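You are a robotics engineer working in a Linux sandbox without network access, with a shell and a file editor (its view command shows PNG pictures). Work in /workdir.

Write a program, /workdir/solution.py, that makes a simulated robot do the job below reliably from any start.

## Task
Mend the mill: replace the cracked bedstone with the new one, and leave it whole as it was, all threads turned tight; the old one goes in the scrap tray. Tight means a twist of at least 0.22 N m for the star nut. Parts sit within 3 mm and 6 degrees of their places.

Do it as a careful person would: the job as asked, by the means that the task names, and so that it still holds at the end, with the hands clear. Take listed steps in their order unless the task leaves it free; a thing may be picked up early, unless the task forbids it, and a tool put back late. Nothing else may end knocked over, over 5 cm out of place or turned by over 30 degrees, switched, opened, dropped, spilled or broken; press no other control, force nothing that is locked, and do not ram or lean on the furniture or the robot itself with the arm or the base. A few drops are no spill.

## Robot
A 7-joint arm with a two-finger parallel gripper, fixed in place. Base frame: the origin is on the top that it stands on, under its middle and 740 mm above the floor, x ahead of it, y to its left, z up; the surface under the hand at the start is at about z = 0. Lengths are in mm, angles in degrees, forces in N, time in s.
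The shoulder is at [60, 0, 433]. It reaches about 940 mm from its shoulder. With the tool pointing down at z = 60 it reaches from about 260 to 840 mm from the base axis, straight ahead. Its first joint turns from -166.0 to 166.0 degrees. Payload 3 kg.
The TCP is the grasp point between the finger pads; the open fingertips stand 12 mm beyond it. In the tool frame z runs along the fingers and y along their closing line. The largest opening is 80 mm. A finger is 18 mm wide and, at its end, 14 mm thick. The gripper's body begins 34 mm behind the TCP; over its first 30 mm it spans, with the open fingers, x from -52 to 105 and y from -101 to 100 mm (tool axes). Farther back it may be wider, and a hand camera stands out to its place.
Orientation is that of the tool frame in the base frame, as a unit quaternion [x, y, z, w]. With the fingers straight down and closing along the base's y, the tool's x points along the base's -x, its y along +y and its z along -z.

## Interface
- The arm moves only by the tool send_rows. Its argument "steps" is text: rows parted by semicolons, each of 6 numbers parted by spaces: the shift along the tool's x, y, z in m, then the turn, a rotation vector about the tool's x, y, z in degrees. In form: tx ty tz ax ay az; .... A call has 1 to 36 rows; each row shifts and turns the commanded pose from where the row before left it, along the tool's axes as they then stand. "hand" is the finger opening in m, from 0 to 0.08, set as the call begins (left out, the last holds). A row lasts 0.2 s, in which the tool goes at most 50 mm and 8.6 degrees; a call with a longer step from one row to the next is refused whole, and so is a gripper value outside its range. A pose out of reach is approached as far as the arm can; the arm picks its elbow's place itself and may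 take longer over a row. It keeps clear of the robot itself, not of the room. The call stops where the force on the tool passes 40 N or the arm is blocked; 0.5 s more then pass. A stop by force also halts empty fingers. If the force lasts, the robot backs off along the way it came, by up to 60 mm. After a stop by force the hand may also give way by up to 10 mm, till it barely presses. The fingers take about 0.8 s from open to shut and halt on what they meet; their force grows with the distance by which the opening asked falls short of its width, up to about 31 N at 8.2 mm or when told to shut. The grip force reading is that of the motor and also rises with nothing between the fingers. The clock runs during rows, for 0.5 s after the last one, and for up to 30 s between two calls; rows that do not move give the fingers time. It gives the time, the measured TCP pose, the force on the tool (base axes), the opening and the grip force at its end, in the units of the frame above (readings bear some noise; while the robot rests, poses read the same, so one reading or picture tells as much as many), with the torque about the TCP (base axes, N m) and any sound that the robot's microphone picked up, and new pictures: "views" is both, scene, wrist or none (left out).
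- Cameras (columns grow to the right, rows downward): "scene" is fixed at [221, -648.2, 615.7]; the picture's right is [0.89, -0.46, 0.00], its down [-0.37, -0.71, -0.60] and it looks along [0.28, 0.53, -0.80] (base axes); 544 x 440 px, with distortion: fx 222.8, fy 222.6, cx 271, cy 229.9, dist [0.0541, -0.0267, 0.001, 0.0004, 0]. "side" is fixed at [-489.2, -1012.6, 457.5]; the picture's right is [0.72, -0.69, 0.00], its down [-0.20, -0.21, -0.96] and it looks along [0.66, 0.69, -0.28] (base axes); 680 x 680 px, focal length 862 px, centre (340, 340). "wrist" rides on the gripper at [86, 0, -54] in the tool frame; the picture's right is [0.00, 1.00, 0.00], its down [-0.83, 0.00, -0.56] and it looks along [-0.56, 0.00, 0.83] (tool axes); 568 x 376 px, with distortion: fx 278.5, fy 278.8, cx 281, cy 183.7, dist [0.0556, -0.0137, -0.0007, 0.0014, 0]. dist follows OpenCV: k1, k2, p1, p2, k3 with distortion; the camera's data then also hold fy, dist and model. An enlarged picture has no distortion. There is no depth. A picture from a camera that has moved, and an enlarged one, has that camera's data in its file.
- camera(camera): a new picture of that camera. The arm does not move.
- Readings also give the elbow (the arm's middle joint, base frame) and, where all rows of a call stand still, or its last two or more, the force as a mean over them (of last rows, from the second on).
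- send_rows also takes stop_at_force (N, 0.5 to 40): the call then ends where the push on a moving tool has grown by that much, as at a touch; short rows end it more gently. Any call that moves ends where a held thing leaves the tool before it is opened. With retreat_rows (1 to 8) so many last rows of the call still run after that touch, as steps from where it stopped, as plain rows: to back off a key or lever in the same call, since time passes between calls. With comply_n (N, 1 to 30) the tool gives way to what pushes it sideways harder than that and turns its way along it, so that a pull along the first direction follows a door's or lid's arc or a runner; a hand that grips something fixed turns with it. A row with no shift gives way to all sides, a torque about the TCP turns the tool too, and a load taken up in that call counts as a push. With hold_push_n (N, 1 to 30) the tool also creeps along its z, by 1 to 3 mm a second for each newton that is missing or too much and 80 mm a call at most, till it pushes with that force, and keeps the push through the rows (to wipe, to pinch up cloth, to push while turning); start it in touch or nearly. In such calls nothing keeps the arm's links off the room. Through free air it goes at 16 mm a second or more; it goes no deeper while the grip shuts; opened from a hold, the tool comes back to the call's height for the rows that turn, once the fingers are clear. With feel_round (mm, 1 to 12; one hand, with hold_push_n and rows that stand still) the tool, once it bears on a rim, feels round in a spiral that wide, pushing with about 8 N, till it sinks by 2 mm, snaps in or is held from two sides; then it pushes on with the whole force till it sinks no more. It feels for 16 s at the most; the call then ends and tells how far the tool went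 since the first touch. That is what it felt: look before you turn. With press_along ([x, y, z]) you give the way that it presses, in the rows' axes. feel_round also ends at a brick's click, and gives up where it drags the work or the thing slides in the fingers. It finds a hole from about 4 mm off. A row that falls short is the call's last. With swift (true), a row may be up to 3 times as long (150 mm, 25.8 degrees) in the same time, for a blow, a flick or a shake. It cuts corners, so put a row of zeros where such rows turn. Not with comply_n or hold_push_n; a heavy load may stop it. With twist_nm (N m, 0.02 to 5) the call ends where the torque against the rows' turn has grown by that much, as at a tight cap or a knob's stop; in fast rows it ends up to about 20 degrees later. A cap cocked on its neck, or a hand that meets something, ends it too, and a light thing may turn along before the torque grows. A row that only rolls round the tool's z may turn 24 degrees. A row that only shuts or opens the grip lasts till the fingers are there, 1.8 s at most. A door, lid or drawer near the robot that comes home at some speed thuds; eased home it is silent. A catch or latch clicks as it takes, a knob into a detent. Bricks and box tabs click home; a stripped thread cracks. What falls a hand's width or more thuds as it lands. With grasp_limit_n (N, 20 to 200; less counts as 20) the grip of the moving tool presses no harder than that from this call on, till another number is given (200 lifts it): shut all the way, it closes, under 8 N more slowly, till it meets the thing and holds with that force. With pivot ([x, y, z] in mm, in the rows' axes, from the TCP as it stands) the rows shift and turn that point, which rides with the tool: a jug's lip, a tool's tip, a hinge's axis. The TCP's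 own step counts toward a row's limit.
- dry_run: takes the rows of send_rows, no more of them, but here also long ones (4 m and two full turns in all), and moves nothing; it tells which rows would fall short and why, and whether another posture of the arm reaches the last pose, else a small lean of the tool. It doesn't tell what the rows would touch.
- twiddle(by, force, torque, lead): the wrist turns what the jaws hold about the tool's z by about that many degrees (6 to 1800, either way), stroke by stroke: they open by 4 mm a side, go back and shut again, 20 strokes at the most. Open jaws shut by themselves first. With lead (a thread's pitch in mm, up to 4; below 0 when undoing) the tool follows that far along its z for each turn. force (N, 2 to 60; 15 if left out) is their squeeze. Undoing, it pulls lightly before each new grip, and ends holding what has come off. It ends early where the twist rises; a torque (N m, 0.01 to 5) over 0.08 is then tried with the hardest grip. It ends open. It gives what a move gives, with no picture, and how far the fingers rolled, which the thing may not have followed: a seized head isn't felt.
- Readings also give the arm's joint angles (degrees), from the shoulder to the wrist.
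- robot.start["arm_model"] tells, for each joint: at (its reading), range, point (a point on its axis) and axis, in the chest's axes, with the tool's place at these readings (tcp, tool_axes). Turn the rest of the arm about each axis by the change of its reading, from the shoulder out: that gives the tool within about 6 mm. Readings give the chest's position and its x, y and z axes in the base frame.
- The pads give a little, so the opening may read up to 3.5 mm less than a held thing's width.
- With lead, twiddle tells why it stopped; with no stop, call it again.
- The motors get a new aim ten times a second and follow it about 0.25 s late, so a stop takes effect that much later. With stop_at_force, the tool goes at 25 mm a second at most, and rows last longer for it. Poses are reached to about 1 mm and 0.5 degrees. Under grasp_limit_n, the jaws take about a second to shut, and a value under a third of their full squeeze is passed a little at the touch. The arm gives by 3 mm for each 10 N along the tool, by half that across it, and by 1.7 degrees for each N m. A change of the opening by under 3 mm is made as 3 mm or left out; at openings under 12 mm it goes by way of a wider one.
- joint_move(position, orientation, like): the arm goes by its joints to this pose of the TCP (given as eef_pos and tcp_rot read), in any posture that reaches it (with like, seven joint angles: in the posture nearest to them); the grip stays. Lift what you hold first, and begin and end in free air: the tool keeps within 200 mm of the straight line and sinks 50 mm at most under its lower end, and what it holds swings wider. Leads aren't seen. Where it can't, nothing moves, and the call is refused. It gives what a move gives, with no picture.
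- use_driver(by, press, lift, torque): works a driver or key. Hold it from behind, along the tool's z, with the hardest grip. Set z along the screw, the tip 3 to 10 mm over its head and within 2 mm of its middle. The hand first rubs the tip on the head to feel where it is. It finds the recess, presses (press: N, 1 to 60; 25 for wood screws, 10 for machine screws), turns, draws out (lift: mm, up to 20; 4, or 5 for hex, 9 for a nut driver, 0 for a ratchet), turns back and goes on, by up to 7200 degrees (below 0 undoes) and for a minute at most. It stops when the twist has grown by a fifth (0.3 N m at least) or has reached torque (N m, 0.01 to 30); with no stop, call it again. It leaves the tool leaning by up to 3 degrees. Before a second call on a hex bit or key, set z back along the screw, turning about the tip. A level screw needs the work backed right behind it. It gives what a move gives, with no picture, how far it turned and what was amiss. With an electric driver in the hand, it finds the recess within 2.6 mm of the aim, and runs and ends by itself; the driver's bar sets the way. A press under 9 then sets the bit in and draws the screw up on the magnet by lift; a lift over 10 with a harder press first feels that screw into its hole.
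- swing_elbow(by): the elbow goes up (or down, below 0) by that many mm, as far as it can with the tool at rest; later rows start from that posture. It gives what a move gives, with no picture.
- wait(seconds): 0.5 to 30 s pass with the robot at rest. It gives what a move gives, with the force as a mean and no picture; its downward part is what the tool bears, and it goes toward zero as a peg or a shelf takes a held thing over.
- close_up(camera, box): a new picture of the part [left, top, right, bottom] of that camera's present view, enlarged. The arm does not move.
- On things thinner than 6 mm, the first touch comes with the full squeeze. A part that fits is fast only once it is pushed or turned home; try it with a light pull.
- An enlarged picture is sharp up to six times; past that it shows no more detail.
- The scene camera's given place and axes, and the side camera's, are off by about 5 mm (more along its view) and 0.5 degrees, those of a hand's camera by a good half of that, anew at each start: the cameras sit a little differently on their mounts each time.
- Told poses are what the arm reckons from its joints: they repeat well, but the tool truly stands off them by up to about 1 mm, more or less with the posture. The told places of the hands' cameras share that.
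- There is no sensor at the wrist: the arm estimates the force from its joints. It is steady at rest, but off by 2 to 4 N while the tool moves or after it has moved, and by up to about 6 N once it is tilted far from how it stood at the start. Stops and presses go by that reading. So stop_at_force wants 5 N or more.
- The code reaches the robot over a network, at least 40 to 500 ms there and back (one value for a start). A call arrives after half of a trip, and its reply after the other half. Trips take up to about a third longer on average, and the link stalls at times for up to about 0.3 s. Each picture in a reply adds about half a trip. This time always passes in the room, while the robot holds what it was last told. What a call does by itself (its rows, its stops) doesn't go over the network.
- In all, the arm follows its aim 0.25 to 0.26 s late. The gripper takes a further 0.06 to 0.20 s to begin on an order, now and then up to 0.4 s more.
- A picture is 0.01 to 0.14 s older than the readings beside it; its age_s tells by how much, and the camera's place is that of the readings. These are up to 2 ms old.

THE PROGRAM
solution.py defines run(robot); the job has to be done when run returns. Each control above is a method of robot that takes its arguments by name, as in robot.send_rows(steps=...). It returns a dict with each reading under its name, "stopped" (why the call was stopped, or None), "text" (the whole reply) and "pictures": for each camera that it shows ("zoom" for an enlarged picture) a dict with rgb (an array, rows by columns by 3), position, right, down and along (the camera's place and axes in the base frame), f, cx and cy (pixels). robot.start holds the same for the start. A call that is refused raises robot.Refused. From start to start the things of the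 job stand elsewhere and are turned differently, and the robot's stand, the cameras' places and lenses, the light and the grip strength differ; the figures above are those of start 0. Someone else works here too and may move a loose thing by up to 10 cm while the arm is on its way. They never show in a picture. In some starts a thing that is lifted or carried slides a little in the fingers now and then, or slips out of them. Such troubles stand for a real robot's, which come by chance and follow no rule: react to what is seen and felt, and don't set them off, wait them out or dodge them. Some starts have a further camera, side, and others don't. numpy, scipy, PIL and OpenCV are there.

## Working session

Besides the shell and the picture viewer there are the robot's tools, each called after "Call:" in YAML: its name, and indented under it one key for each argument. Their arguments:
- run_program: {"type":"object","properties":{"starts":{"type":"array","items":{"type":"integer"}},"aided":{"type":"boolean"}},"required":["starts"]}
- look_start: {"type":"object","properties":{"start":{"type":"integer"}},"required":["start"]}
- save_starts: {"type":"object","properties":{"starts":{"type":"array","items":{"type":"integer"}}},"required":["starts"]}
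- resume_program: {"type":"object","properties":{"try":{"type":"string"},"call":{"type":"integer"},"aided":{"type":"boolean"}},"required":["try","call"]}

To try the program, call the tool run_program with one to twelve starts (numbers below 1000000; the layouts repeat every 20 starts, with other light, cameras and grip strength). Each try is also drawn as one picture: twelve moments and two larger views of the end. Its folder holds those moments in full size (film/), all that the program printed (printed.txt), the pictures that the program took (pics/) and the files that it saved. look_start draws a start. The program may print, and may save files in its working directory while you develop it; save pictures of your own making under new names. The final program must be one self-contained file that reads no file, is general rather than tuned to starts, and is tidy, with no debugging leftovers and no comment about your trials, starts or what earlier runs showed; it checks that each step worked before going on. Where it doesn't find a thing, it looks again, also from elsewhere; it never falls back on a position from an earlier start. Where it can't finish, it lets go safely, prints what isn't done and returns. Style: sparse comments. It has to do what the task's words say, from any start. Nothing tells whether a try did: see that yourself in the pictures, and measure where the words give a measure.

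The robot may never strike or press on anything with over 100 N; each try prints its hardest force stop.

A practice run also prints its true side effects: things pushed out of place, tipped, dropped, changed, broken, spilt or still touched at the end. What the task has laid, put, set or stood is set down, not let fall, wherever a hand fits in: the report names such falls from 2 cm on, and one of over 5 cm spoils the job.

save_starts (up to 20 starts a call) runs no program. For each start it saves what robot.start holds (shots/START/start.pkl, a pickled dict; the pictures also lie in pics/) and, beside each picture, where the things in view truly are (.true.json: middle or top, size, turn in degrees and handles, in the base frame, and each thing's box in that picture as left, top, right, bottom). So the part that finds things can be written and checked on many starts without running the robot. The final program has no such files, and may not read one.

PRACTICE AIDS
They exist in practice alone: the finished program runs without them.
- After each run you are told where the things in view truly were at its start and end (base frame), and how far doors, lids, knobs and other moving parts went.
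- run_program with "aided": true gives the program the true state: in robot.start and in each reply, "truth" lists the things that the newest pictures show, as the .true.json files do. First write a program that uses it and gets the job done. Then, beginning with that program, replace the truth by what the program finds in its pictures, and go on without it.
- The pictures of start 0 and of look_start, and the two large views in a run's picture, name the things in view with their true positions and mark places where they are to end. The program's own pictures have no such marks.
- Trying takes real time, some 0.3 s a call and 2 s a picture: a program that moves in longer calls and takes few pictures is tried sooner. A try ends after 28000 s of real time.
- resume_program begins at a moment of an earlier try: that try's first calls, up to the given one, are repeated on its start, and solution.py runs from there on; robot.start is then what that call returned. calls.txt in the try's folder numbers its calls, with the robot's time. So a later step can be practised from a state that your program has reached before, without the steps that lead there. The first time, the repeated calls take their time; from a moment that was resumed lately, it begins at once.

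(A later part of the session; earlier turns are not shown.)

```bash
cd /workdir && ls src my runs | head -80 && cat src/a_arm.py && cat src/z_log.py
```

```text
my:
col.py
ds.py
e1.py
e2.py
e3.py
e4.py
e5.py
e6.py
e7.py
e8.py
e9.py
geo.py
lay.py
lib0.py
lib1.py
mounts.pkl
sheet.py
sheet_scene0.png
sheet_scene1.png
sheet_side0.png
sheet_side1.png
sheet_wrist0.png
sheet_wrist1.png
t.png
t1.py
t2.png
t2.py
t3.py
t4.py
t5.py
t6.py
t7.py
tile.py
vt.py

runs:
002_start1
003_start12
004_start12
005_start12
006_start12
007_start12
008_start12
009_start12
010_start12
011_start13
011_start14
011_start5
012_start12
013_start12
014_start12
015_start0
015_start11
015_start13
015_start14
015_start17
015_start3
015_start5
015_start8
016_start14

src:
a_arm.py
b_shapes.py
c_view.py
m1.py
z_log.py
import time
from dataclasses import dataclass

import cv2
import numpy as np
from scipy.optimize import least_squares
from scipy.spatial.transform import Rotation

# A hand pose is [x, y, z, yaw, lean]. At yaw 0 the wrist camera is on the -x side;
# a positive lean tips the hand's body toward the yaw and lifts the camera.
FIRST_AXIS = np.array([60.0, 0.0])
UP = np.array([0.0, 0.0, 1.0])
STILL = [0.0] * 6
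CRUISE = 280.0


class Trouble(Exception):
    pass


def spin(degrees):
    return Rotation.from_euler('z', degrees, degrees=True)


def tipped(yaw, tilt):
    return spin(yaw) * Rotation.from_euler('y', tilt, degrees=True)


def attitude(yaw, lean=0.0):
    return tipped(yaw, lean) * Rotation.from_quat([0, 1, 0, 0])


def heading(degrees):
    return np.array([np.cos(np.radians(degrees)), np.sin(np.radians(degrees))])


def bearing(vector):
    return float(np.degrees(np.arctan2(vector[1], vector[0])))


def wrap(angle, period=360.0):
    return (angle + period / 2) % period - period / 2


def easy_yaw(xy, yaw, period=360.0):
    """The equivalent yaw nearest to the middle of the wrist's range at xy."""
    middle = bearing(np.asarray(xy)[:2] - FIRST_AXIS) + 45
    return middle + wrap(yaw - middle, period)


def raised(pose, by):
    return np.asarray(pose, float) + [0, 0, by, 0, 0]


def at_height(pose, z):
    return raised(pose, z - pose[2])


def rows_between(a, b, step, turn):
    d = b - a
    count = int(np.ceil(max(np.linalg.norm(d[:3]) / step, np.hypot(d[3], d[4]) / turn, 1e-6)))
    poses = [a + d * k / count for k in range(count + 1)]
    rows = []
    for p, q in zip(poses, poses[1:]):
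        back = attitude(*p[3:]).inv()
        rows.append([*back.apply(q[:3] - p[:3]) / 1000, *(back * attitude(*q[3:])).as_rotvec(degrees=True)])
    return rows


def as_text(rows):
    return '; '.join(' '.join(f'{value:.7f}' for value in row) for row in rows)


class Arm:
    def __init__(self, robot):
        self.robot = robot
        self.reply = robot.start
        self.aim = self.pose()

    @property
    def position(self):
        return np.array(self.reply['eef_pos'], float)

    @property
    def rotation(self):
        return Rotation.from_quat(self.reply['tcp_rot'])

    @property
    def gap(self):
        return self.reply['finger_gap']

    @property
    def force(self):
        return np.array(self.reply.get('mean force') or self.reply['wrist_force'], float)

    def pose(self):
        axes = self.rotation.as_matrix()
        yaw = bearing(axes[:, 1]) - 90
        by_joints = bearing(self.position[:2] - FIRST_AXIS) - self.reply['joint angles'][6]
        return np.array([*self.position, by_joints + wrap(yaw - by_joints), np.degrees(np.arcsin(axes[2, 0]))])

    def path(self, poses, step, turn):
        stops = [self.aim] + [np.asarray(pose, float) for pose in poses]
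        return [row for a, b in zip(stops, stops[1:]) for row in rows_between(a, b, step, turn)]

    def reaches(self, *poses):
        try:
            return 'fall short' not in self.robot.dry_run(steps=as_text(self.path(poses, 400, 45)))['text']
        except self.robot.Refused:
            return False

    def move(self, *poses, step=40.0, turn=8.0, pause=0, **options):
        """Go through the poses; False if the arm was stopped on the way."""
        rows = self.path(poses, step, turn) + [STILL] * pause
        began = self.aim
        for first in range(0, len(rows), 36):
            self.reply = self.robot.send_rows(steps=as_text(rows[first:first + 36]), **options)
            if self.reply['stopped']:
                break
        if poses:
            self.aim = np.array(poses[-1], float)
        if self.reply['stopped']:
            along_line = 'on the row' in self.reply['stopped']
            kept = (np.abs(self.aim - began) < 1e-6) & along_line
            self.aim = np.where(kept, self.aim, self.pose())
        LOG.move(self)
        return not self.reply['stopped']

    def jaws(self, opening):
        self.reply = self.robot.send_rows(steps=as_text([STILL] * 3), hand=opening / 1000)
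        LOG.move(self, 'jaws')

    def twiddle(self, **options):
        self.reply = self.robot.twiddle(**options)
        self.aim = self.pose()
        LOG.move(self, 'twiddle')
        return self.reply['stopped'] or ''


import pickle, builtins
TRACE = open('trace.txt', 'w', buffering=1)
def print(*a):
    builtins.print(*a, file=TRACE)
    if str(a[0]).startswith(('SLIP', 'NOT', 'Not', 'The mill', '!')): builtins.print(*a)
class Log:
    def __init__(s): s.items = []
    def move(s, arm, what='go'):
        r = arm.reply
        snd = [l for l in r['text'].split('\n') if 'sound' in l or 'heard' in l]
        print(f"  {r['clock']:.0f} {what}", np.round(arm.aim, 1).tolist(), 'e', np.round(arm.position - arm.aim[:3], 1).tolist(), 'F', r['wrist_force'], 'Tz', r['wrist_torque'][2], 'gap', r['finger_gap'], (r['stopped'] or '')[:70], *snd)
    def picture(s, tag, reply, cam, extra=None):
        p = dict(reply['pictures'][cam]); p['rgb'] = cv2.imencode('.png', np.asarray(p['rgb']))[1]
        s.items.append(dict(tag=tag, cam=cam, pic=p, eef=reply['eef_pos'], rot=reply['tcp_rot'], gap=reply['finger_gap'], clock=reply['clock'], truth=reply.get('truth'), extra=extra))
    def save(s):
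        pickle.dump(s.items, open('log.pkl', 'wb'))
LOG = Log()
```

```bash
cd /workdir && cat src/m1.py
```

```text
@dataclass(frozen=True)
class Part:
    name: str
    seat: float        # height of its lowest point on the mill
    height: float
    grip: float        # TCP above its lowest point
    width: float       # jaw gap when held
    lean: float = 0.0
    symmetry: float = 0.0
    discs: tuple = ()  # outline on the table: (offset along its yaw, radius, height)
    rest_tilt: float = 0.0
    rest_z: float = 0.0


NUT = Part('star nut', 154, 20, 13, 35.7, 0, 60, ((0, 20, 20),))
COLLAR = Part('brass collar', 146, 8, 13, 29.3, 0, 0, ((0, 15, 8),))
CRANK = Part('mill crank', 85, 94, 63, 22.4, 0, 360, ((10, 24, 45), (40, 18, 60), (75, 18, 40), (110, 18, 45)), 34.5, 2)
HOPPER = Part('mill hopper', 50, 84, 86, 53.6, 0, 0, ((0, 40, 84),))
RUNNER = Part('runner stone', 72.5, 18, 20, 55.5, 45, 180, ((0, 28, 18),))
OLD_STONE = Part('cracked bedstone', 54.5, 18, 20, 55.5, 45, 90, ((0, 28, 18),))
NEW_STONE = Part('new bedstone', 54.5, 18, 20, 55.5, 45, 90, ((0, 28, 18),))
SPINDLE_TOP = 168.0


@dataclass
class Place:
    origin: np.ndarray
    yaw: float = 0.0
    tilt: float = 0.0


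@dataclass
class Hold:
    part: Part
    offset: np.ndarray   # the part's origin in the tool frame
    lean: float          # the hand's lean with the part upright
    twist: float         # the part's yaw less the hand's

    def hand(self, origin, yaw, tilt=0.0):
        lean = self.lean + tilt
        return np.array([*(origin - attitude(yaw, lean).apply(self.offset)), yaw, lean])


def plain_hold(part, twist=0.0):
    return Hold(part, attitude(0, part.lean).inv().apply(-part.grip * UP), part.lean, twist)


def hand_points(opening):
    points = [(x, s * (opening / 2 + out), z) for x in (-9, 9) for s in (-1, 1) for out, z in ((0, 12), (14, 12), (28, -20))]
    points += [(s * x, y, z) for s in (-1, 1) for x, z in ((20, -34), (26, -70), (30, -100)) for y in np.linspace(-101, 101, 9)]
    points += [(x, y, z) for y in (-16, 16) for x, z in ((-52, -42), (-52, -80), (75, -61), (97, -47), (110, -67))]
    points += [(*(r * heading(a)), z) for r, z in ((50, -130), (70, -175), (110, -230)) for a in range(0, 360, 30)]
    return np.array(points, float)


class Job:
    def __init__(self, robot):
        self.robot = robot
        self.arm = Arm(robot)
        self.loose = {}
        self.hold = None
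        self.truth = {}
        self.note(robot.start, 'start')

    # ---- aided stand-ins
    def note(self, reply, tag):
        for cam in reply.get('pictures', {}):
            LOG.picture(tag, reply, cam, None if self.hold is None else (self.hold.part.name, self.hold.twist))
        self.seen = {t['name']: t for t in reply.get('truth', [])}
        self.truth.update(self.seen)

    def look(self, tag, *poses, **options):
        self.arm.move(*poses, pause=2, views='wrist', **options)
        self.note(self.arm.reply, tag)

    def true_place(self, part):
        t = self.truth[part.name]
        if part is CRANK:
            tilt = t['tilt']
            if self.hold and tilt < 20 and t['centre'][2] - self.arm.position[2] > -16:
                tilt = -tilt
            R = tipped(t['yaw'], tilt)
            return Place(np.array(t['centre']) - R.apply([37, 0, 47]), t['yaw'], tilt)
        return Place(np.array(t['centre']) - part.height / 2 * UP, t['yaw'], t['tilt'])

    def survey(self):
        arm = self.arm
        self.centre = self.true_place(HOPPER).origin * [1, 1, 0]
        self.mill_yaw = self.truth['mill hopper']['yaw']
        self.look('survey', at_height(arm.aim, 420), [*self.at(0, 0, 420), easy_yaw(self.centre, self.mill_yaw), 20])
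        for x, y in ((200, -60), (150, -220), (-50, -220)):
            p = self.at(x, y, 420)
            pose = [*p, easy_yaw(p, self.mill_yaw - 30), 20]
            if arm.reaches(pose):
                self.look('survey', pose)
        for yaw in (-60, 30, 120):
            self.look('mill', [*self.at(0, 0, 250), self.mill_yaw + yaw, 0])
        self.loose[NEW_STONE] = self.true_place(NEW_STONE)
        t = self.truth['scrap tray']
        self.tray = Place(np.array([*(t.get('top') or t['centre'])[:2], 4.0]), t['yaw'])

    def locate(self, part):
        for attempt in range(3):
            place = self.loose[part]
            pose = self.best_grip(part, place)
            self.travel(raised(pose, 110))
            self.look('locate ' + part.name)
            if part.name not in self.seen:
                print('NOT SEEN', part.name)
                for cam in ('scene', 'side'):
                    self.note(self.robot.camera(camera=cam), 'lost')
            found = self.loose[part] = self.true_place(part)
            print('LOCATE', part.name, np.round(found.origin - place.origin, 1), found.yaw, found.tilt)
            if np.linalg.norm((found.origin - place.origin)[:2]) < 20:
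                return found

    def check_hold(self, tag):
        part = self.hold.part
        self.look(tag + ' ' + part.name)
        place = self.true_place(part)
        offset = self.arm.rotation.inv().apply(place.origin - self.arm.position)
        twist = wrap(place.yaw - self.arm.aim[3] - self.hold.twist, part.symmetry or 360)
        print('HOLD', tag, part.name, np.round(offset - self.hold.offset, 1), 'twist', round(twist, 1), 'tilt', place.tilt, part.name in self.seen)
        if part.name not in self.seen or self.arm.gap < part.width - 5:
            print('!LOST', part.name, tag, self.arm.gap)
            return
        if tag == 'over tip':
            return
        if np.linalg.norm(offset - self.hold.offset) > 2:
            self.hold.offset = offset * [1, 0, 1]
        if abs(twist) > 1.5:
            self.hold.twist += twist
        if part is CRANK:
            self.hold.lean = self.arm.aim[4] - place.tilt

    # ---- geometry
    def at(self, x, y, z):
        return self.centre + spin(self.mill_yaw).apply([x, y, z])

    def discs(self, part, place):
        return [(*(place.origin[:2] + along * heading(place.yaw)), r, h) for along, r, h in part.discs]

    def obstacles(self, but=None, roomy=False):
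        discs = [(0, 0, 230, 110), (*FIRST_AXIS, 130, 500), (*self.centre[:2], 42, 180)]
        discs += [(*self.at(x, y, 0)[:2], 45, 50) for x in (-30, 30) for y in (-30, 30)]
        discs += [(*self.at(x, 420, 0)[:2], 300, 100) for x in range(-300, 401, 100)]
        discs += [(*self.at(x, 470, 0)[:2], 300, 270) for x in range(-300, 401, 100)]
        if but != 'tray':
            discs.append((*self.tray.origin[:2], 110 if roomy else 85, 28))
        for part, place in self.loose.items():
            if part is not but:
                discs += self.discs(part, place)
        if roomy:
            discs.append((*self.loose[NEW_STONE].origin[:2], 85, 20))
        return np.array(discs, float)

    def room(self, pose, opening, discs):
        points = attitude(*pose[3:]).apply(hand_points(opening)) + pose[:3]
        beside = np.linalg.norm(points[:, None, :2] - discs[:, :2], axis=2) - discs[:, 2]
        return np.maximum(beside, points[:, 2:] - discs[:, 3]).min()

    def best_grip(self, part, place):
        discs = self.obstacles(but=part)
        if part in (NUT, CRANK):
            yaws = place.yaw + np.arange(0, 360, part.symmetry)
        else:
            yaws = self.mill_yaw + np.arange(0, 360, 15)
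        poses = [plain_hold(part).hand(place.origin, easy_yaw(place.origin, yaw), part.rest_tilt) for yaw in yaws]
        liked = self.mill_yaw - (90 if part.lean else 0)
        poses.sort(key=lambda p: abs(wrap(p[3] - liked)) / 30 - min(self.room(p, self.opening(part), discs), 25))
        for pose in poses:
            if self.arm.reaches(*self.route(pose)):
                return pose
        raise Trouble('no grip')

    def opening(self, part):
        return min(part.width + 24, 80)

    def parking(self, part):
        discs = self.obstacles(roomy=True)
        options = []
        for x in range(-160, 391, 30):
            for y in range(-310, 51, 30):
                origin = self.at(x, y, part.rest_z)
                if not 340 < np.linalg.norm(origin[:2] - FIRST_AXIS) < 700:
                    continue
                for turn in (-90, -45, 0, 45, -135, 180):
                    yaw = easy_yaw(origin, self.mill_yaw + turn)
                    place = Place(origin, yaw + self.hold.twist, part.rest_tilt)
                    own = np.array(self.discs(part, place))
                    space = (np.linalg.norm(own[:, None, :2] - discs[:, :2], axis=2) - own[:, 2:3] - discs[:, 2]).min()
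                    pose = self.hold.hand(origin, yaw, part.rest_tilt)
                    if space < 15:
                        continue
                    room = min(space - 10, self.room(pose, self.opening(part), discs), 20)
                    options.append((np.hypot(x, y) / 60 + abs(turn + 45) / 90 - room, place, pose))
        options.sort(key=lambda option: option[0])
        for cost, place, pose in options[:40]:
            if self.arm.reaches(*self.route(pose)):
                print('PARK', part.name, np.round(place.origin), round(cost, 1))
                return place, pose
        raise Trouble('no place')

    # ---- motion
    def route(self, pose):
        z = CRUISE if self.hold and self.hold.part.grip > 40 else 225
        return [at_height(self.arm.aim, max(z, self.arm.aim[2])), at_height(pose, max(z, pose[2])), pose]

    def travel(self, pose, **options):
        self.arm.move(*self.route(np.asarray(pose, float)), **options)

    def elbow(self):
        before = self.arm.reply['joint angles'], self.arm.reply['elbow']
        try:
            self.arm.reply = self.robot.swing_elbow(by=150)
            print('ELBOW', *before, self.arm.reply['joint angles'], self.arm.reply['elbow'], self.arm.reply['clock'], self.arm.reply['stopped'], np.round(self.arm.position - self.arm.aim[:3], 1))
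        except self.robot.Refused as e:
            print('ELBOW refused', *before, e)

    def grasp(self, part, pose, twist, lift):
        arm = self.arm
        arm.move(raised(pose, 25), hand=self.opening(part) / 1000)
        arm.move(pose, stop_at_force=8)
        arm.jaws(0)
        self.hold = plain_hold(part, twist)
        self.look('gripped ' + part.name)
        arm.move(raised(pose, 12), stop_at_force=15)
        if arm.gap > part.width - 5:
            arm.move(at_height(pose, lift), step=15)
        if abs(arm.gap - part.width) > 3:
            print('SLIP', part.name)
            self.hold = None
            arm.jaws(self.opening(part))
            self.look('slipped ' + part.name, at_height(arm.aim, max(lift, pose[2] + 110)))
            print({k: (t.get('centre'), t['yaw'], t.get('tilt')) for k, t in self.seen.items() if k == part.name})
            return False
        self.check_hold('lifted')
        return True

    def take_off(self, part, z=None):
        origin = self.at(0, 0, z or part.seat)
        yaw = self.arm.aim[3] if part is NUT else self.mill_yaw - (90 if part.lean else 0)
        pose = plain_hold(part).hand(origin, yaw)
        for attempt in range(3):
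            self.travel(at_height(pose, 225))
            self.look('on mill ' + part.name)
            if self.grasp(part, pose, 0 if part is NUT else self.mill_yaw - yaw, SPINDLE_TOP + 20 + part.grip):
                return
        raise Trouble('take off')

    def set_down(self, pose):
        arm, part = self.arm, self.hold.part
        self.travel(raised(pose, 70))
        self.check_hold('over table')
        arm.move(raised(pose, 12))
        arm.move(raised(pose, -8), stop_at_force=5)
        print('DOWN', part.name, round(arm.position[2] - pose[2], 1))
        arm.jaws(self.opening(part))
        self.hold = None
        self.look('left ' + part.name, raised(pose, 110))
        print('LEFT', self.true_place(part))

    def park(self, part):
        place, pose = self.parking(part)
        self.set_down(pose)
        self.loose[part] = place

    def scrap(self):
        discs = self.obstacles(but='tray')
        poses = [self.hold.hand(self.tray.origin + 6 * UP, easy_yaw(self.tray.origin, self.tray.yaw + 45 + 90 * k), -12) for k in range(4)]
        poses.sort(key=lambda p: -min(self.room(p, 70, discs), 25))
        pose = next(p for p in poses if self.arm.reaches(*self.route(p)))
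        self.set_down(pose)

    def pick(self, part):
        for attempt in range(3):
            place = self.locate(part)
            pose = self.best_grip(part, place)
            self.arm.move(raised(pose, 110))
            if self.grasp(part, pose, place.yaw - pose[3], pose[2] + 60):
                del self.loose[part]
                return
        raise Trouble('pick')

    def put_on(self, part, seat=None):
        arm, hold = self.arm, self.hold
        seat = seat or part.seat
        def target():
            yaw = liked = self.mill_yaw - (90 if part.lean else 0)
            if part.symmetry and part is not NUT:
                yaw = liked + wrap(self.mill_yaw - hold.twist - liked, part.symmetry)
            return hold.hand(self.at(0, 0, seat), yaw)
        self.travel(raised(target(), SPINDLE_TOP + 25 - seat))
        self.check_hold('over mill')
        pose = target()
        arm.move(raised(pose, SPINDLE_TOP + 6 - seat))
        self.check_hold('over tip')
        for attempt in range(4):
            arm.move(at_height(arm.aim, pose[2] - 6), stop_at_force=10)
            left = arm.position[2] - pose[2]
            print('SEAT', part.name, round(left, 1))
            if left < 2.5:
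                break
            down = arm.rotation.inv().apply(-UP).tolist()
            arm.reply = self.robot.send_rows(steps=as_text([STILL] * 3), hold_push_n=10, feel_round=4, press_along=down)
            print('FEEL', arm.reply['text'].split('chest axes')[-1][55:400].replace('\n', ' | '), arm.reply['stopped'])
            arm.aim = arm.pose()
        else:
            print('!STUCK', part.name)
        self.look('down ' + part.name)
        if part is not NUT:
            arm.jaws(self.opening(part))
            self.hold = None
            self.look('seated ' + part.name, at_height(pose, 225))
            print('SEATED', self.true_place(part))
            self.elbow()

    def stroke(self, yaw, z, way):
        arm = self.arm
        arm.move(hand=0.05, pause=2)
        arm.move([*self.at(0, 0, z), arm.aim[3], 0], [*self.at(0, 0, z), yaw, 0], turn=23.9)
        arm.jaws(0)
        return arm.move([*self.at(0, 0, z + way), yaw + 240 * way, 0], turn=23.9)

    def unscrew(self):
        arm = self.arm
        yaw = easy_yaw(self.centre, self.mill_yaw + 120, 60) - 120
        self.travel([*self.at(0, 0, 200), yaw, 0], hand=0.06)
        arm.move([*self.at(0, 0, 167), yaw, 0], stop_at_force=8)
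        for k in range(10):
            self.stroke(yaw, 167 + k, 1)
        print(arm.twiddle(by=-720, force=20, lead=-1.5))
        self.hold = plain_hold(NUT)
        self.look('off')
        arm.move(at_height(arm.aim, 205), step=15)
        if arm.gap < 30:
            print('SLIP nut')
            arm.jaws(60)
            self.take_off(NUT, 163.5)
        else:
            self.check_hold('lifted')

    def screw_on(self):
        arm = self.arm
        yaw = easy_yaw(self.centre, arm.aim[3], 60) + 120
        for k in range(7):
            self.stroke(yaw, 176.5 - k, -1)
            if k in (0, 6):
                self.look('screwing')
                print('NUT', self.seen.get('star nut', {}).get('centre'))
        print(arm.twiddle(by=1080, force=20, lead=1.5, torque=0.3))
        print(arm.reply['fingers rolled'])
        self.hold = None
        self.look('done', at_height(arm.aim, 260))

    def mend(self):
        self.survey()
        self.unscrew()
        self.park(NUT)
        self.elbow()
        for part in (COLLAR, CRANK, HOPPER, RUNNER):
            self.take_off(part)
            self.park(part)
        self.take_off(OLD_STONE)
        self.scrap()
        for part in (NEW_STONE, RUNNER, HOPPER, CRANK, COLLAR):
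            self.pick(part)
            self.put_on(part)
        self.pick(NUT)
        self.put_on(NUT, 163.5)
        self.screw_on()


def run(robot):
    try:
        Job(robot).mend()
    finally:
        LOG.save()
```

```bash
cd /workdir && cat src/b_shapes.py src/c_view.py
```

```text
ANGLES = np.linspace(-np.pi, np.pi, 361)


def boxy(half_x, half_y):
    return ((np.cos(ANGLES) / half_x) ** 40 + (np.sin(ANGLES) / half_y) ** 40) ** (-1 / 40)


def lobed(core, reach, lobe):
    off = np.radians(wrap(np.degrees(ANGLES), 60))
    across = lobe ** 2 - (reach * np.sin(off)) ** 2
    return np.maximum(core, np.where(across > 0, reach * np.cos(off) + np.sqrt(np.abs(across)), 0))


def resample(line, spacing, groove=False):
    """Evenly spaced points on a polyline, the direction at each, and whether it is a dark line or an edge."""
    line = np.asarray(line, float)
    run = np.r_[0, np.cumsum(np.linalg.norm(np.diff(line, axis=0), axis=1))]
    count = max(int(run[-1] / spacing), 1)
    at = (np.arange(count) + 0.5) * run[-1] / count
    a, b = (np.stack([np.interp(at + s, run, c) for c in line.T], 1) for s in (-0.1, 0.1))
    return (a + b) / 2, (b - a) / np.linalg.norm(b - a, axis=1, keepdims=True), np.full(count, groove)


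def loop(radius, z, x=0.0):
    return np.stack([x + radius * np.cos(ANGLES), radius * np.sin(ANGLES), np.full_like(ANGLES, z)], 1)


class Solid:
    """An outline (radius by angle) swept along z and scaled by a profile of (scale, z)."""

    def __init__(self, profile, outline=1.0, x=0.0, rims=None):
        self.scales, self.heights = np.array(profile, float).T
        self.outline = outline * np.ones_like(ANGLES)
        self.x = x
        self.loops = [loop(s * self.outline, z, x) for s, z in profile]
        self.rims = self.loops if rims is None else [self.loops[k] for k in rims]

    def flanks(self, eye):
        lines = []
        for low, high in zip(self.loops, self.loops[1:]):
            facing = (np.cross(np.diff(low, axis=0), (high - low)[1:]) * (eye - low[1:])).sum(1) > 0
            if high[0, 2] - low[0, 2] > 3:
                lines += [(low[k], high[k]) for k in np.flatnonzero(facing != np.roll(facing, 1))]
        return lines

    def contains(self, points):
        x, y, z = points[..., 0] - self.x, points[..., 1], points[..., 2]
        limit = np.interp(z, self.heights, self.scales) * np.interp(np.arctan2(y, x), ANGLES, self.outline)
        return (np.hypot(x, y) < limit - 0.4) & (z > self.heights[0] + 0.3) & (z < self.heights[-1] - 0.3)


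class Shape:
    """Solids and lines marked on them; the origin lies `origin` above their z = 0."""

    def __init__(self, solids, marks=(), origin=0.0, spacing=1.5, blockers=(), grooves=()):
        self.solids, self.blockers = solids, [*solids, *blockers]
        self.origin, self.spacing = origin * UP, spacing
        self.fixed = [resample(line, spacing) for line in [rim for s in solids for rim in s.rims] + list(marks)]
        self.fixed += [resample(line, spacing, True) for line in grooves]

    def edges(self, eye):
        eye = eye + self.origin
        lines = self.fixed + [resample(line, self.spacing) for s in self.solids for line in s.flanks(eye)]
        points, tangents, grooves = (np.concatenate(column) for column in zip(*lines))
        rays = (eye - points) / np.linalg.norm(eye - points, axis=1, keepdims=True)
        probes = points[:, None] + rays[:, None] * np.geomspace(1.5, 150, 30)[:, None]
        seen = ~np.any([s.contains(probes).any(1) for s in self.blockers], 0)
        return points[seen] - self.origin, tangents[seen], grooves[seen]


def bedstone_marks():
    corners = [(6.3, 6.3, 18), (-6.3, 6.3, 18), (-6.3, -6.3, 18), (6.3, -6.3, 18)]
    grooves = [((*(11 * heading(a - 5.5)), 18), (*(27 * heading(a - 27.4)), 18)) for a in np.arange(16) * 22.5]
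    return list(zip(corners, np.roll(corners, 1, 0))), grooves


HOPPER_PROFILE = [(40, 0), (40, 44), (27, 56), (27, 84)]
SQUARE_HOLE, GROOVES = bedstone_marks()
SHAPES = dict(
    nut=Shape([Solid([(1, 6), (1, 18.7), (0.92, 20)], lobed(16.1, 14.5, 5.3))], [loop(5.2, 20)] * 3, 13, 1.0),
    collar=Shape([Solid([(15, 0), (15, 8)])], [loop(6.1, 8)], 13, 1.0),
    crank=Shape([Solid([(11.6, 5.6), (11.6, 61.5)]), Solid([(1, 53.5), (1, 59.5)], boxy(38, 5.5), 47, rims=[1]),
                 Solid([(6, 59), (11, 74), (11, 86), (7, 93.5)], x=74, rims=[])], [loop(5.3, 61.5)], 63),
    hopper=Shape([Solid(HOPPER_PROFILE)], [loop(21.7, 84)], 86, 2.5),
    runner=Shape([Solid([(28, 0), (28, 18)])], [[(x, -27, 18), (x, 27, 18)] for x in (-5.5, 5.5)], 20),
    stone=Shape([Solid([(28, 0), (28, 18)])], SQUARE_HOLE * 3, 20, grooves=GROOVES),
    old=Shape([Solid([(28, 0), (28, 18)])], SQUARE_HOLE, 20),
    tray=Shape([Solid([(0.98, 1), (1, 25.5)], boxy(60, 60))], [], 0, 4),
    mill=Shape([Solid([(1, 1), (1, 48)], boxy(59.5, 59.5)), Solid([(r, z + 50) for r, z in HOPPER_PROFILE])],
               [loop(21.7, 134)], 0, 3,
               [Solid([(11.5, 90), (11.5, 146), (19, 147), (19, 174)]), Solid([(1, 132), (1, 146)], boxy(38, 7), 47),
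                Solid([(12, 143), (12, 179)], x=74)]))


# A part's pose is [x, y, z, yaw, tilt, twist]: turns about z, the new y and its own axis.
def turned(pose):
    return tipped(pose[3], pose[4]) * spin(pose[5])


def placed(pose, points):
    return turned(pose).apply(points) + pose[:3]


class View:
    """A picture of the wrist camera. `mount` holds the camera's shift and turn from its told place."""

    def __init__(self, picture, arm_position, arm_rotation, gap, mount):
        self.told = np.array(picture['position'], float)
        self.told_axes = np.array([picture[k] for k in ('right', 'down', 'along')], float)
        self.focal = np.array([picture['f'], picture.get('fy', picture['f'])])
        self.middle = np.array([picture['cx'], picture['cy']])
        self.distortion = picture.get('dist', [0.0] * 5)
        self.mount = mount
        rgb = np.asarray(picture['rgb'], np.float32)
        self.clear = np.zeros(rgb.shape[:2], np.float32)
        self.clear[3:-3, 3:-3] = 1
        for side in (-1, 1):
            for block in (((0, 13), (15, 13), (0, -9), (15, -9)), ((7, -9), (16, -9), (19, -25), (32, -25))):
                corners = [(x, side * (gap / 2 + out), z) for x in (-10, 10) for out, z in block]
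                pixels = self.project(arm_rotation.apply(corners) + arm_position)
                cv2.fillConvexPoly(self.clear, cv2.convexHull(pixels.astype(np.int32)), 0)
        self.smooth = cv2.GaussianBlur(rgb, (0, 0), 0.7)
        self.log = np.log(cv2.GaussianBlur(rgb, (0, 0), 1.2) + 8)
        dx, dy = (cv2.Sobel(self.log, -1, *order, scale=1 / 8) for order in ((1, 0), (0, 1)))
        tensor = np.stack([dx * dx - dy * dy, 2 * dx * dy, dx * dx + dy * dy], -1).sum(2)
        self.floor = max(6 * float(np.median(tensor[..., 2])), 4e-4)
        tensor = cv2.GaussianBlur(tensor, (0, 0), 0.8)
        self.grain = tensor[..., :2] / (tensor[..., 2:] + self.floor) * self.clear[..., None]

    def camera(self, mount=None):
        mount = self.mount if mount is None else mount
        return self.told + mount[:3] @ self.told_axes, Rotation.from_rotvec(mount[3:], degrees=True).as_matrix() @ self.told_axes

    def project(self, points, mount=None):
        eye, axes = self.camera(mount)
        local = (points - eye) @ axes.T
        x, y = np.moveaxis(np.clip(local[..., :2] / np.maximum(local[..., 2:], 1), -1.4, 1.4), -1, 0)
        k1, k2, p1, p2, k3 = self.distortion
        r = x * x + y * y
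        radial = 1 + r * (k1 + r * (k2 + r * k3))
        bent = [x * radial + 2 * p1 * x * y + p2 * (r + 2 * x * x), y * radial + p1 * (r + 2 * y * y) + 2 * p2 * x * y]
        return np.stack(bent, -1) * self.focal + self.middle

    def sample(self, image, pixels):
        flat = pixels.reshape(-1, 2).astype(np.float32)
        padded = np.resize(flat, (len(flat) // 1024 + 1, 1024, 2))
        values = cv2.remap(image, padded, None, cv2.INTER_LINEAR)
        return values.reshape(-1, *image.shape[2:])[:len(flat)].reshape(*pixels.shape[:-1], *image.shape[2:])

    def outline(self, shape, pose, mount=None):
        """The shape's edges that face the camera: local points, their pixels and unit normals."""
        points, tangents, grooves = shape.edges(turned(pose).inv().apply(self.camera(mount)[0] - pose[:3]))
        pixels = self.project(placed(pose, points), mount)
        along = self.project(placed(pose, points + 0.2 * tangents), mount) - pixels
        along /= np.linalg.norm(along, axis=1, keepdims=True) + 1e-9
        return points, pixels, along[:, ::-1] * [1, -1], grooves

    def support(self, shape, pose, shifts=np.zeros((1, 3))):
        """How well the picture's edges follow the shape's, for each shift of the pose (1 at best)."""
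        points, _, normals, _ = self.outline(shape, pose)
        pixels = self.project(placed(pose, points) + shifts[:, None])
        double = np.stack([normals[:, 0] ** 2 - normals[:, 1] ** 2, 2 * normals[:, 0] * normals[:, 1]], 1)
        shown = np.maximum(self.sample(self.clear, pixels).sum(1), 0.55 * len(points))
        return (self.sample(self.grain, pixels) * double).sum((1, 2)) / shown

    def nearest_edges(self, pixels, normals, grooves, reach):
        steps = np.arange(-reach - 1, reach + 1.01, 0.5)
        line = pixels[:, None] + steps[:, None] * normals[:, None]
        colours = self.sample(self.smooth, line)
        change = np.linalg.norm(colours[:, 2:] - colours[:, :-2], axis=2)
        grey = colours[:, 1:-1].sum(2)
        change = np.where(grooves[:, None], grey.max(1, keepdims=True) - grey, change)
        inner, offsets = change[:, 1:-1], steps[2:-2]
        peaks = (inner >= change[:, :-2]) & (inner > change[:, 2:])
        best = np.argmax(peaks * np.sqrt(inner) * np.exp(-(offsets / reach) ** 2), 1)
        rows = np.arange(len(pixels))
        before, peak, after = (change[rows, best + k] for k in range(3))
        offset = offsets[best] + np.clip(0.25 * (after - before) / (2 * peak - before - after + 1e-6), -0.25, 0.25)
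        hits = pixels + offset[:, None] * normals
        double = np.stack([normals[:, 0] ** 2 - normals[:, 1] ** 2, 2 * normals[:, 0] * normals[:, 1]], 1)
        return hits, peaks[rows, best] * np.clip((self.sample(self.grain, hits) * double).sum(1), 0, 1)


def refine(views, shape, pose, spread, mount_spread=np.zeros(6), reaches=(4, 3, 2)):
    """Least-squares fit of a pose, and of the camera's mount if it is given a spread."""
    first, spread = np.r_[pose, views[0].mount], np.r_[spread, mount_spread]
    free = np.flatnonzero(spread)

    def unpack(q):
        values = first.copy()
        values[free] += q * spread[free]
        return values[:6], values[6:]

    def misfit(q):
        pose, mount = unpack(q)
        gaps = np.concatenate([((view.project(placed(pose, points), mount) - hits) * normals).sum(1)
                               for view, points, normals, hits, _ in matches])
        weights = np.concatenate([match[4] for match in matches])
        return np.r_[weights * np.sign(gaps) * np.sqrt(np.log1p((gaps / 0.6) ** 2)), q]

    q = np.zeros(len(free))
    for reach in reaches:
        matches = []
        for view in views:
            points, pixels, normals, grooves = view.outline(shape, *unpack(q))
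            matches.append((view, points, normals, *view.nearest_edges(pixels, normals, grooves, reach)))
        q = least_squares(misfit, q, max_nfev=15).x
    return unpack(q)


def lattice(*axes):
    return np.stack(np.meshgrid(*axes, indexing='ij'), -1).reshape(-1, len(axes)).astype(float)


def span(half, step):
    return step * np.arange(-round(half / step), round(half / step) + 1)


def fit(view, shape, pose, shifts, turns, spread):
    """Try all shifts and turns of a pose, then refine the best. Gives the pose and its support."""
    trials = []
    for turn in turns:
        trial = pose + np.r_[0, 0, 0, turn]
        scores = view.support(shape, trial, shifts)
        trials.append((scores.max(), trial + np.r_[shifts[scores.argmax()], 0, 0, 0]))
    pose = refine([view], shape, max(trials, key=lambda t: t[0])[1], spread)[0]
    return pose, view.support(shape, pose)[0]
```

```bash
cd /workdir && cat my/ds.py my/vt.py my/t1.py my/t4.py
```

```text
import pickle,glob,cv2,numpy as np
def load(run):
    L=pickle.load(open(f'/workdir/runs/{run}/log.pkl','rb'))
    for e in L:
        e['run']=run
        if e['pic']['rgb'].ndim<3: e['pic']['rgb']=cv2.imdecode(e['pic']['rgb'],1)
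        e['T']={t['name']:t for t in (e.get('truth') or [])}
    return L
RUNS=['013_start12']+[f'015_start{s}' for s in (0,3,5,8,11,13,14,17)]
def sheet(ims,n,out='/workdir/my/t.png',scale=1,labels=None):
    P=[]
    for k,i in enumerate(ims):
        i=cv2.resize(np.ascontiguousarray(i[...,::-1]),None,fx=scale,fy=scale,interpolation=cv2.INTER_AREA if scale<1 else cv2.INTER_CUBIC)
        if labels: cv2.putText(i,str(labels[k]),(3,12),0,.42,(0,255,255),1)
        P.append(i)
    h=max(p.shape[0] for p in P); w=max(p.shape[1] for p in P)
    P=[cv2.copyMakeBorder(p,0,h-p.shape[0],0,w-p.shape[1],0) for p in P]
    while len(P)%n: P.append(P[0]*0)
    cv2.imwrite(out,np.vstack([np.hstack(P[k:k+n]) for k in range(0,len(P),n)]))
import sys,os; sys.path.insert(0,'/workdir/my'); import ds,numpy as np,cv2,pickle
G={}
exec(compile(''.join(open(f'/workdir/src/{f}').read() for f in ('a_arm.py','b_shapes.py','c_view.py')),'v','exec'),G:=globals())
NAME=dict(nut='star nut',collar='brass collar',crank='mill crank',hopper='mill hopper',runner='runner stone',stone='new bedstone',old='cracked bedstone')
UPC=dict(nut=3,collar=9,hopper=44,runner=11,stone=11,old=11)
def view(e,mount=np.zeros(6)): return View(e['pic'],np.array(e['eef']),Rotation.from_quat(e['rot']),e['gap'],mount)
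def true_pose(e,k):
    t=e['T'].get(NAME[k])
    if t is None: return None
    if k=='crank':
        return np.r_[np.array(t['centre'])+tipped(t['yaw'],t['tilt']).apply([-37,0,16]),t['yaw'],t['tilt'],0]
    return np.r_[np.array(t['centre'])+UPC[k]*UP,t['yaw'],0,0]
def mill_pose(L):
    t=L[0]['T']['mill hopper']; return np.array([*t['centre'][:2],0,t['yaw'],0,0.])
def draw(v,shape,pose,k=3,half=None):
    _,pix,_,_=v.outline(shape,pose)
    im=np.clip(v.smooth*1.5,0,255).astype(np.uint8)
    c=(pix.min(0)+pix.max(0))/2; h=half or (pix.max(0)-pix.min(0)).max()/2+8; k=150/h
    A=np.array([[k,0,150-k*c[0]],[0,k,150-k*c[1]]]); im=cv2.warpAffine(im,A,(300,300),flags=cv2.INTER_CUBIC)
    for p,ok in zip(pix,v.sample(v.clear,pix)): cv2.circle(im,tuple(np.round((A@[*p,1])*8).astype(int)),6,(0,255,0) if ok>.5 else (255,0,255),-1,cv2.LINE_AA,3)
    return im
from vt import *
import time
S=SHAPES; ims=[]; M={}
for r in ds.RUNS:
    L=ds.load(r); P=mill_pose(L)
    vs=[view(e) for e in L if e['tag']=='mill']
    t=time.time()
    p,m=refine(vs,S['mill'],P,[4,4,0,2,0,0],[2,2,2,.25,.25,.25],(7,5,3,2,2))
    for v in vs: v.mount=m
    M[r]=(p,m)
    print(r,(p-P)[[0,1,3]].round(2),m.round(2),np.round([v.support(S['mill'],p)[0] for v in vs],2),round(time.time()-t,1))
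    ims.append(draw(vs[len(ims)%3],S['mill'],p))
pickle.dump(M,open('/workdir/my/mounts.pkl','wb'))
ds.sheet(ims[:6],3,scale=1.6)
from vt import *
import time
M=pickle.load(open('mounts.pkl','rb')); REST=dict(nut=13,collar=13,hopper=86,runner=20,stone=20); SYM=dict(nut=60,collar=0,hopper=0,runner=180,stone=90,crank=360,old=90)
res={}; bad=[]; lab=[]; rng=np.random.default_rng(0)
for r in ds.RUNS:
    L=ds.load(r)
    for e in L:
        for k,n in NAME.items():
            if k!='old' and e['tag'] in('locate '+n,'left '+n) and (p:=true_pose(e,k)) is not None and p[2]<100 and (p[2]<30 or k in('hopper','crank')) and np.linalg.norm(p[:2]-e['eef'][:2])<15:
                if k in REST: p[2]=REST[k]
                v=view(e,M[r][1]); p0=p+np.r_[rng.uniform(-5,5,2),0,rng.uniform(-8,8),0,0]
                turns=lattice(span(12,3) if k=='crank' else span(SYM[k]/2,4) if SYM[k] else [0],[0],[0])
                t=time.time(); q,s=fit(v,SHAPES[k],p0,lattice(span(7,1.5),span(7,1.5),[0]),turns,[3,3,0,3*(SYM[k]>0),0,0])
                d=q-p; d[3]=wrap(d[3],SYM[k]) if SYM[k] else 0
                res.setdefault(k,[]).append([*d[[0,1,3]],s,time.time()-t,*(d[:2]-(M[r][0]-mill_pose(L))[:2])])
                if np.abs(d[:2]).max()>2.5 or abs(d[3])>2.5: bad.append(draw(v,SHAPES[k],q)); lab.append(f'{r[4:]} {d[[0,1,3]].round(1)} {s:.2f}')
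np.set_printoptions(precision=2,suppress=True,linewidth=200)
for k,a in res.items():
    a=np.array(a); print(k,len(a),'rms',np.sqrt((a[:,:3]**2).mean(0)),'max',np.abs(a[:,:3]).max(0),'support',a[:,3].min().round(2),a[:,3].mean().round(2),'t',a[:,4].mean().round(1),'rel mill',np.sqrt((a[:,5:]**2).mean(0)))
print(len(bad)); bad and ds.sheet(bad[:12],6,labels=lab)
```

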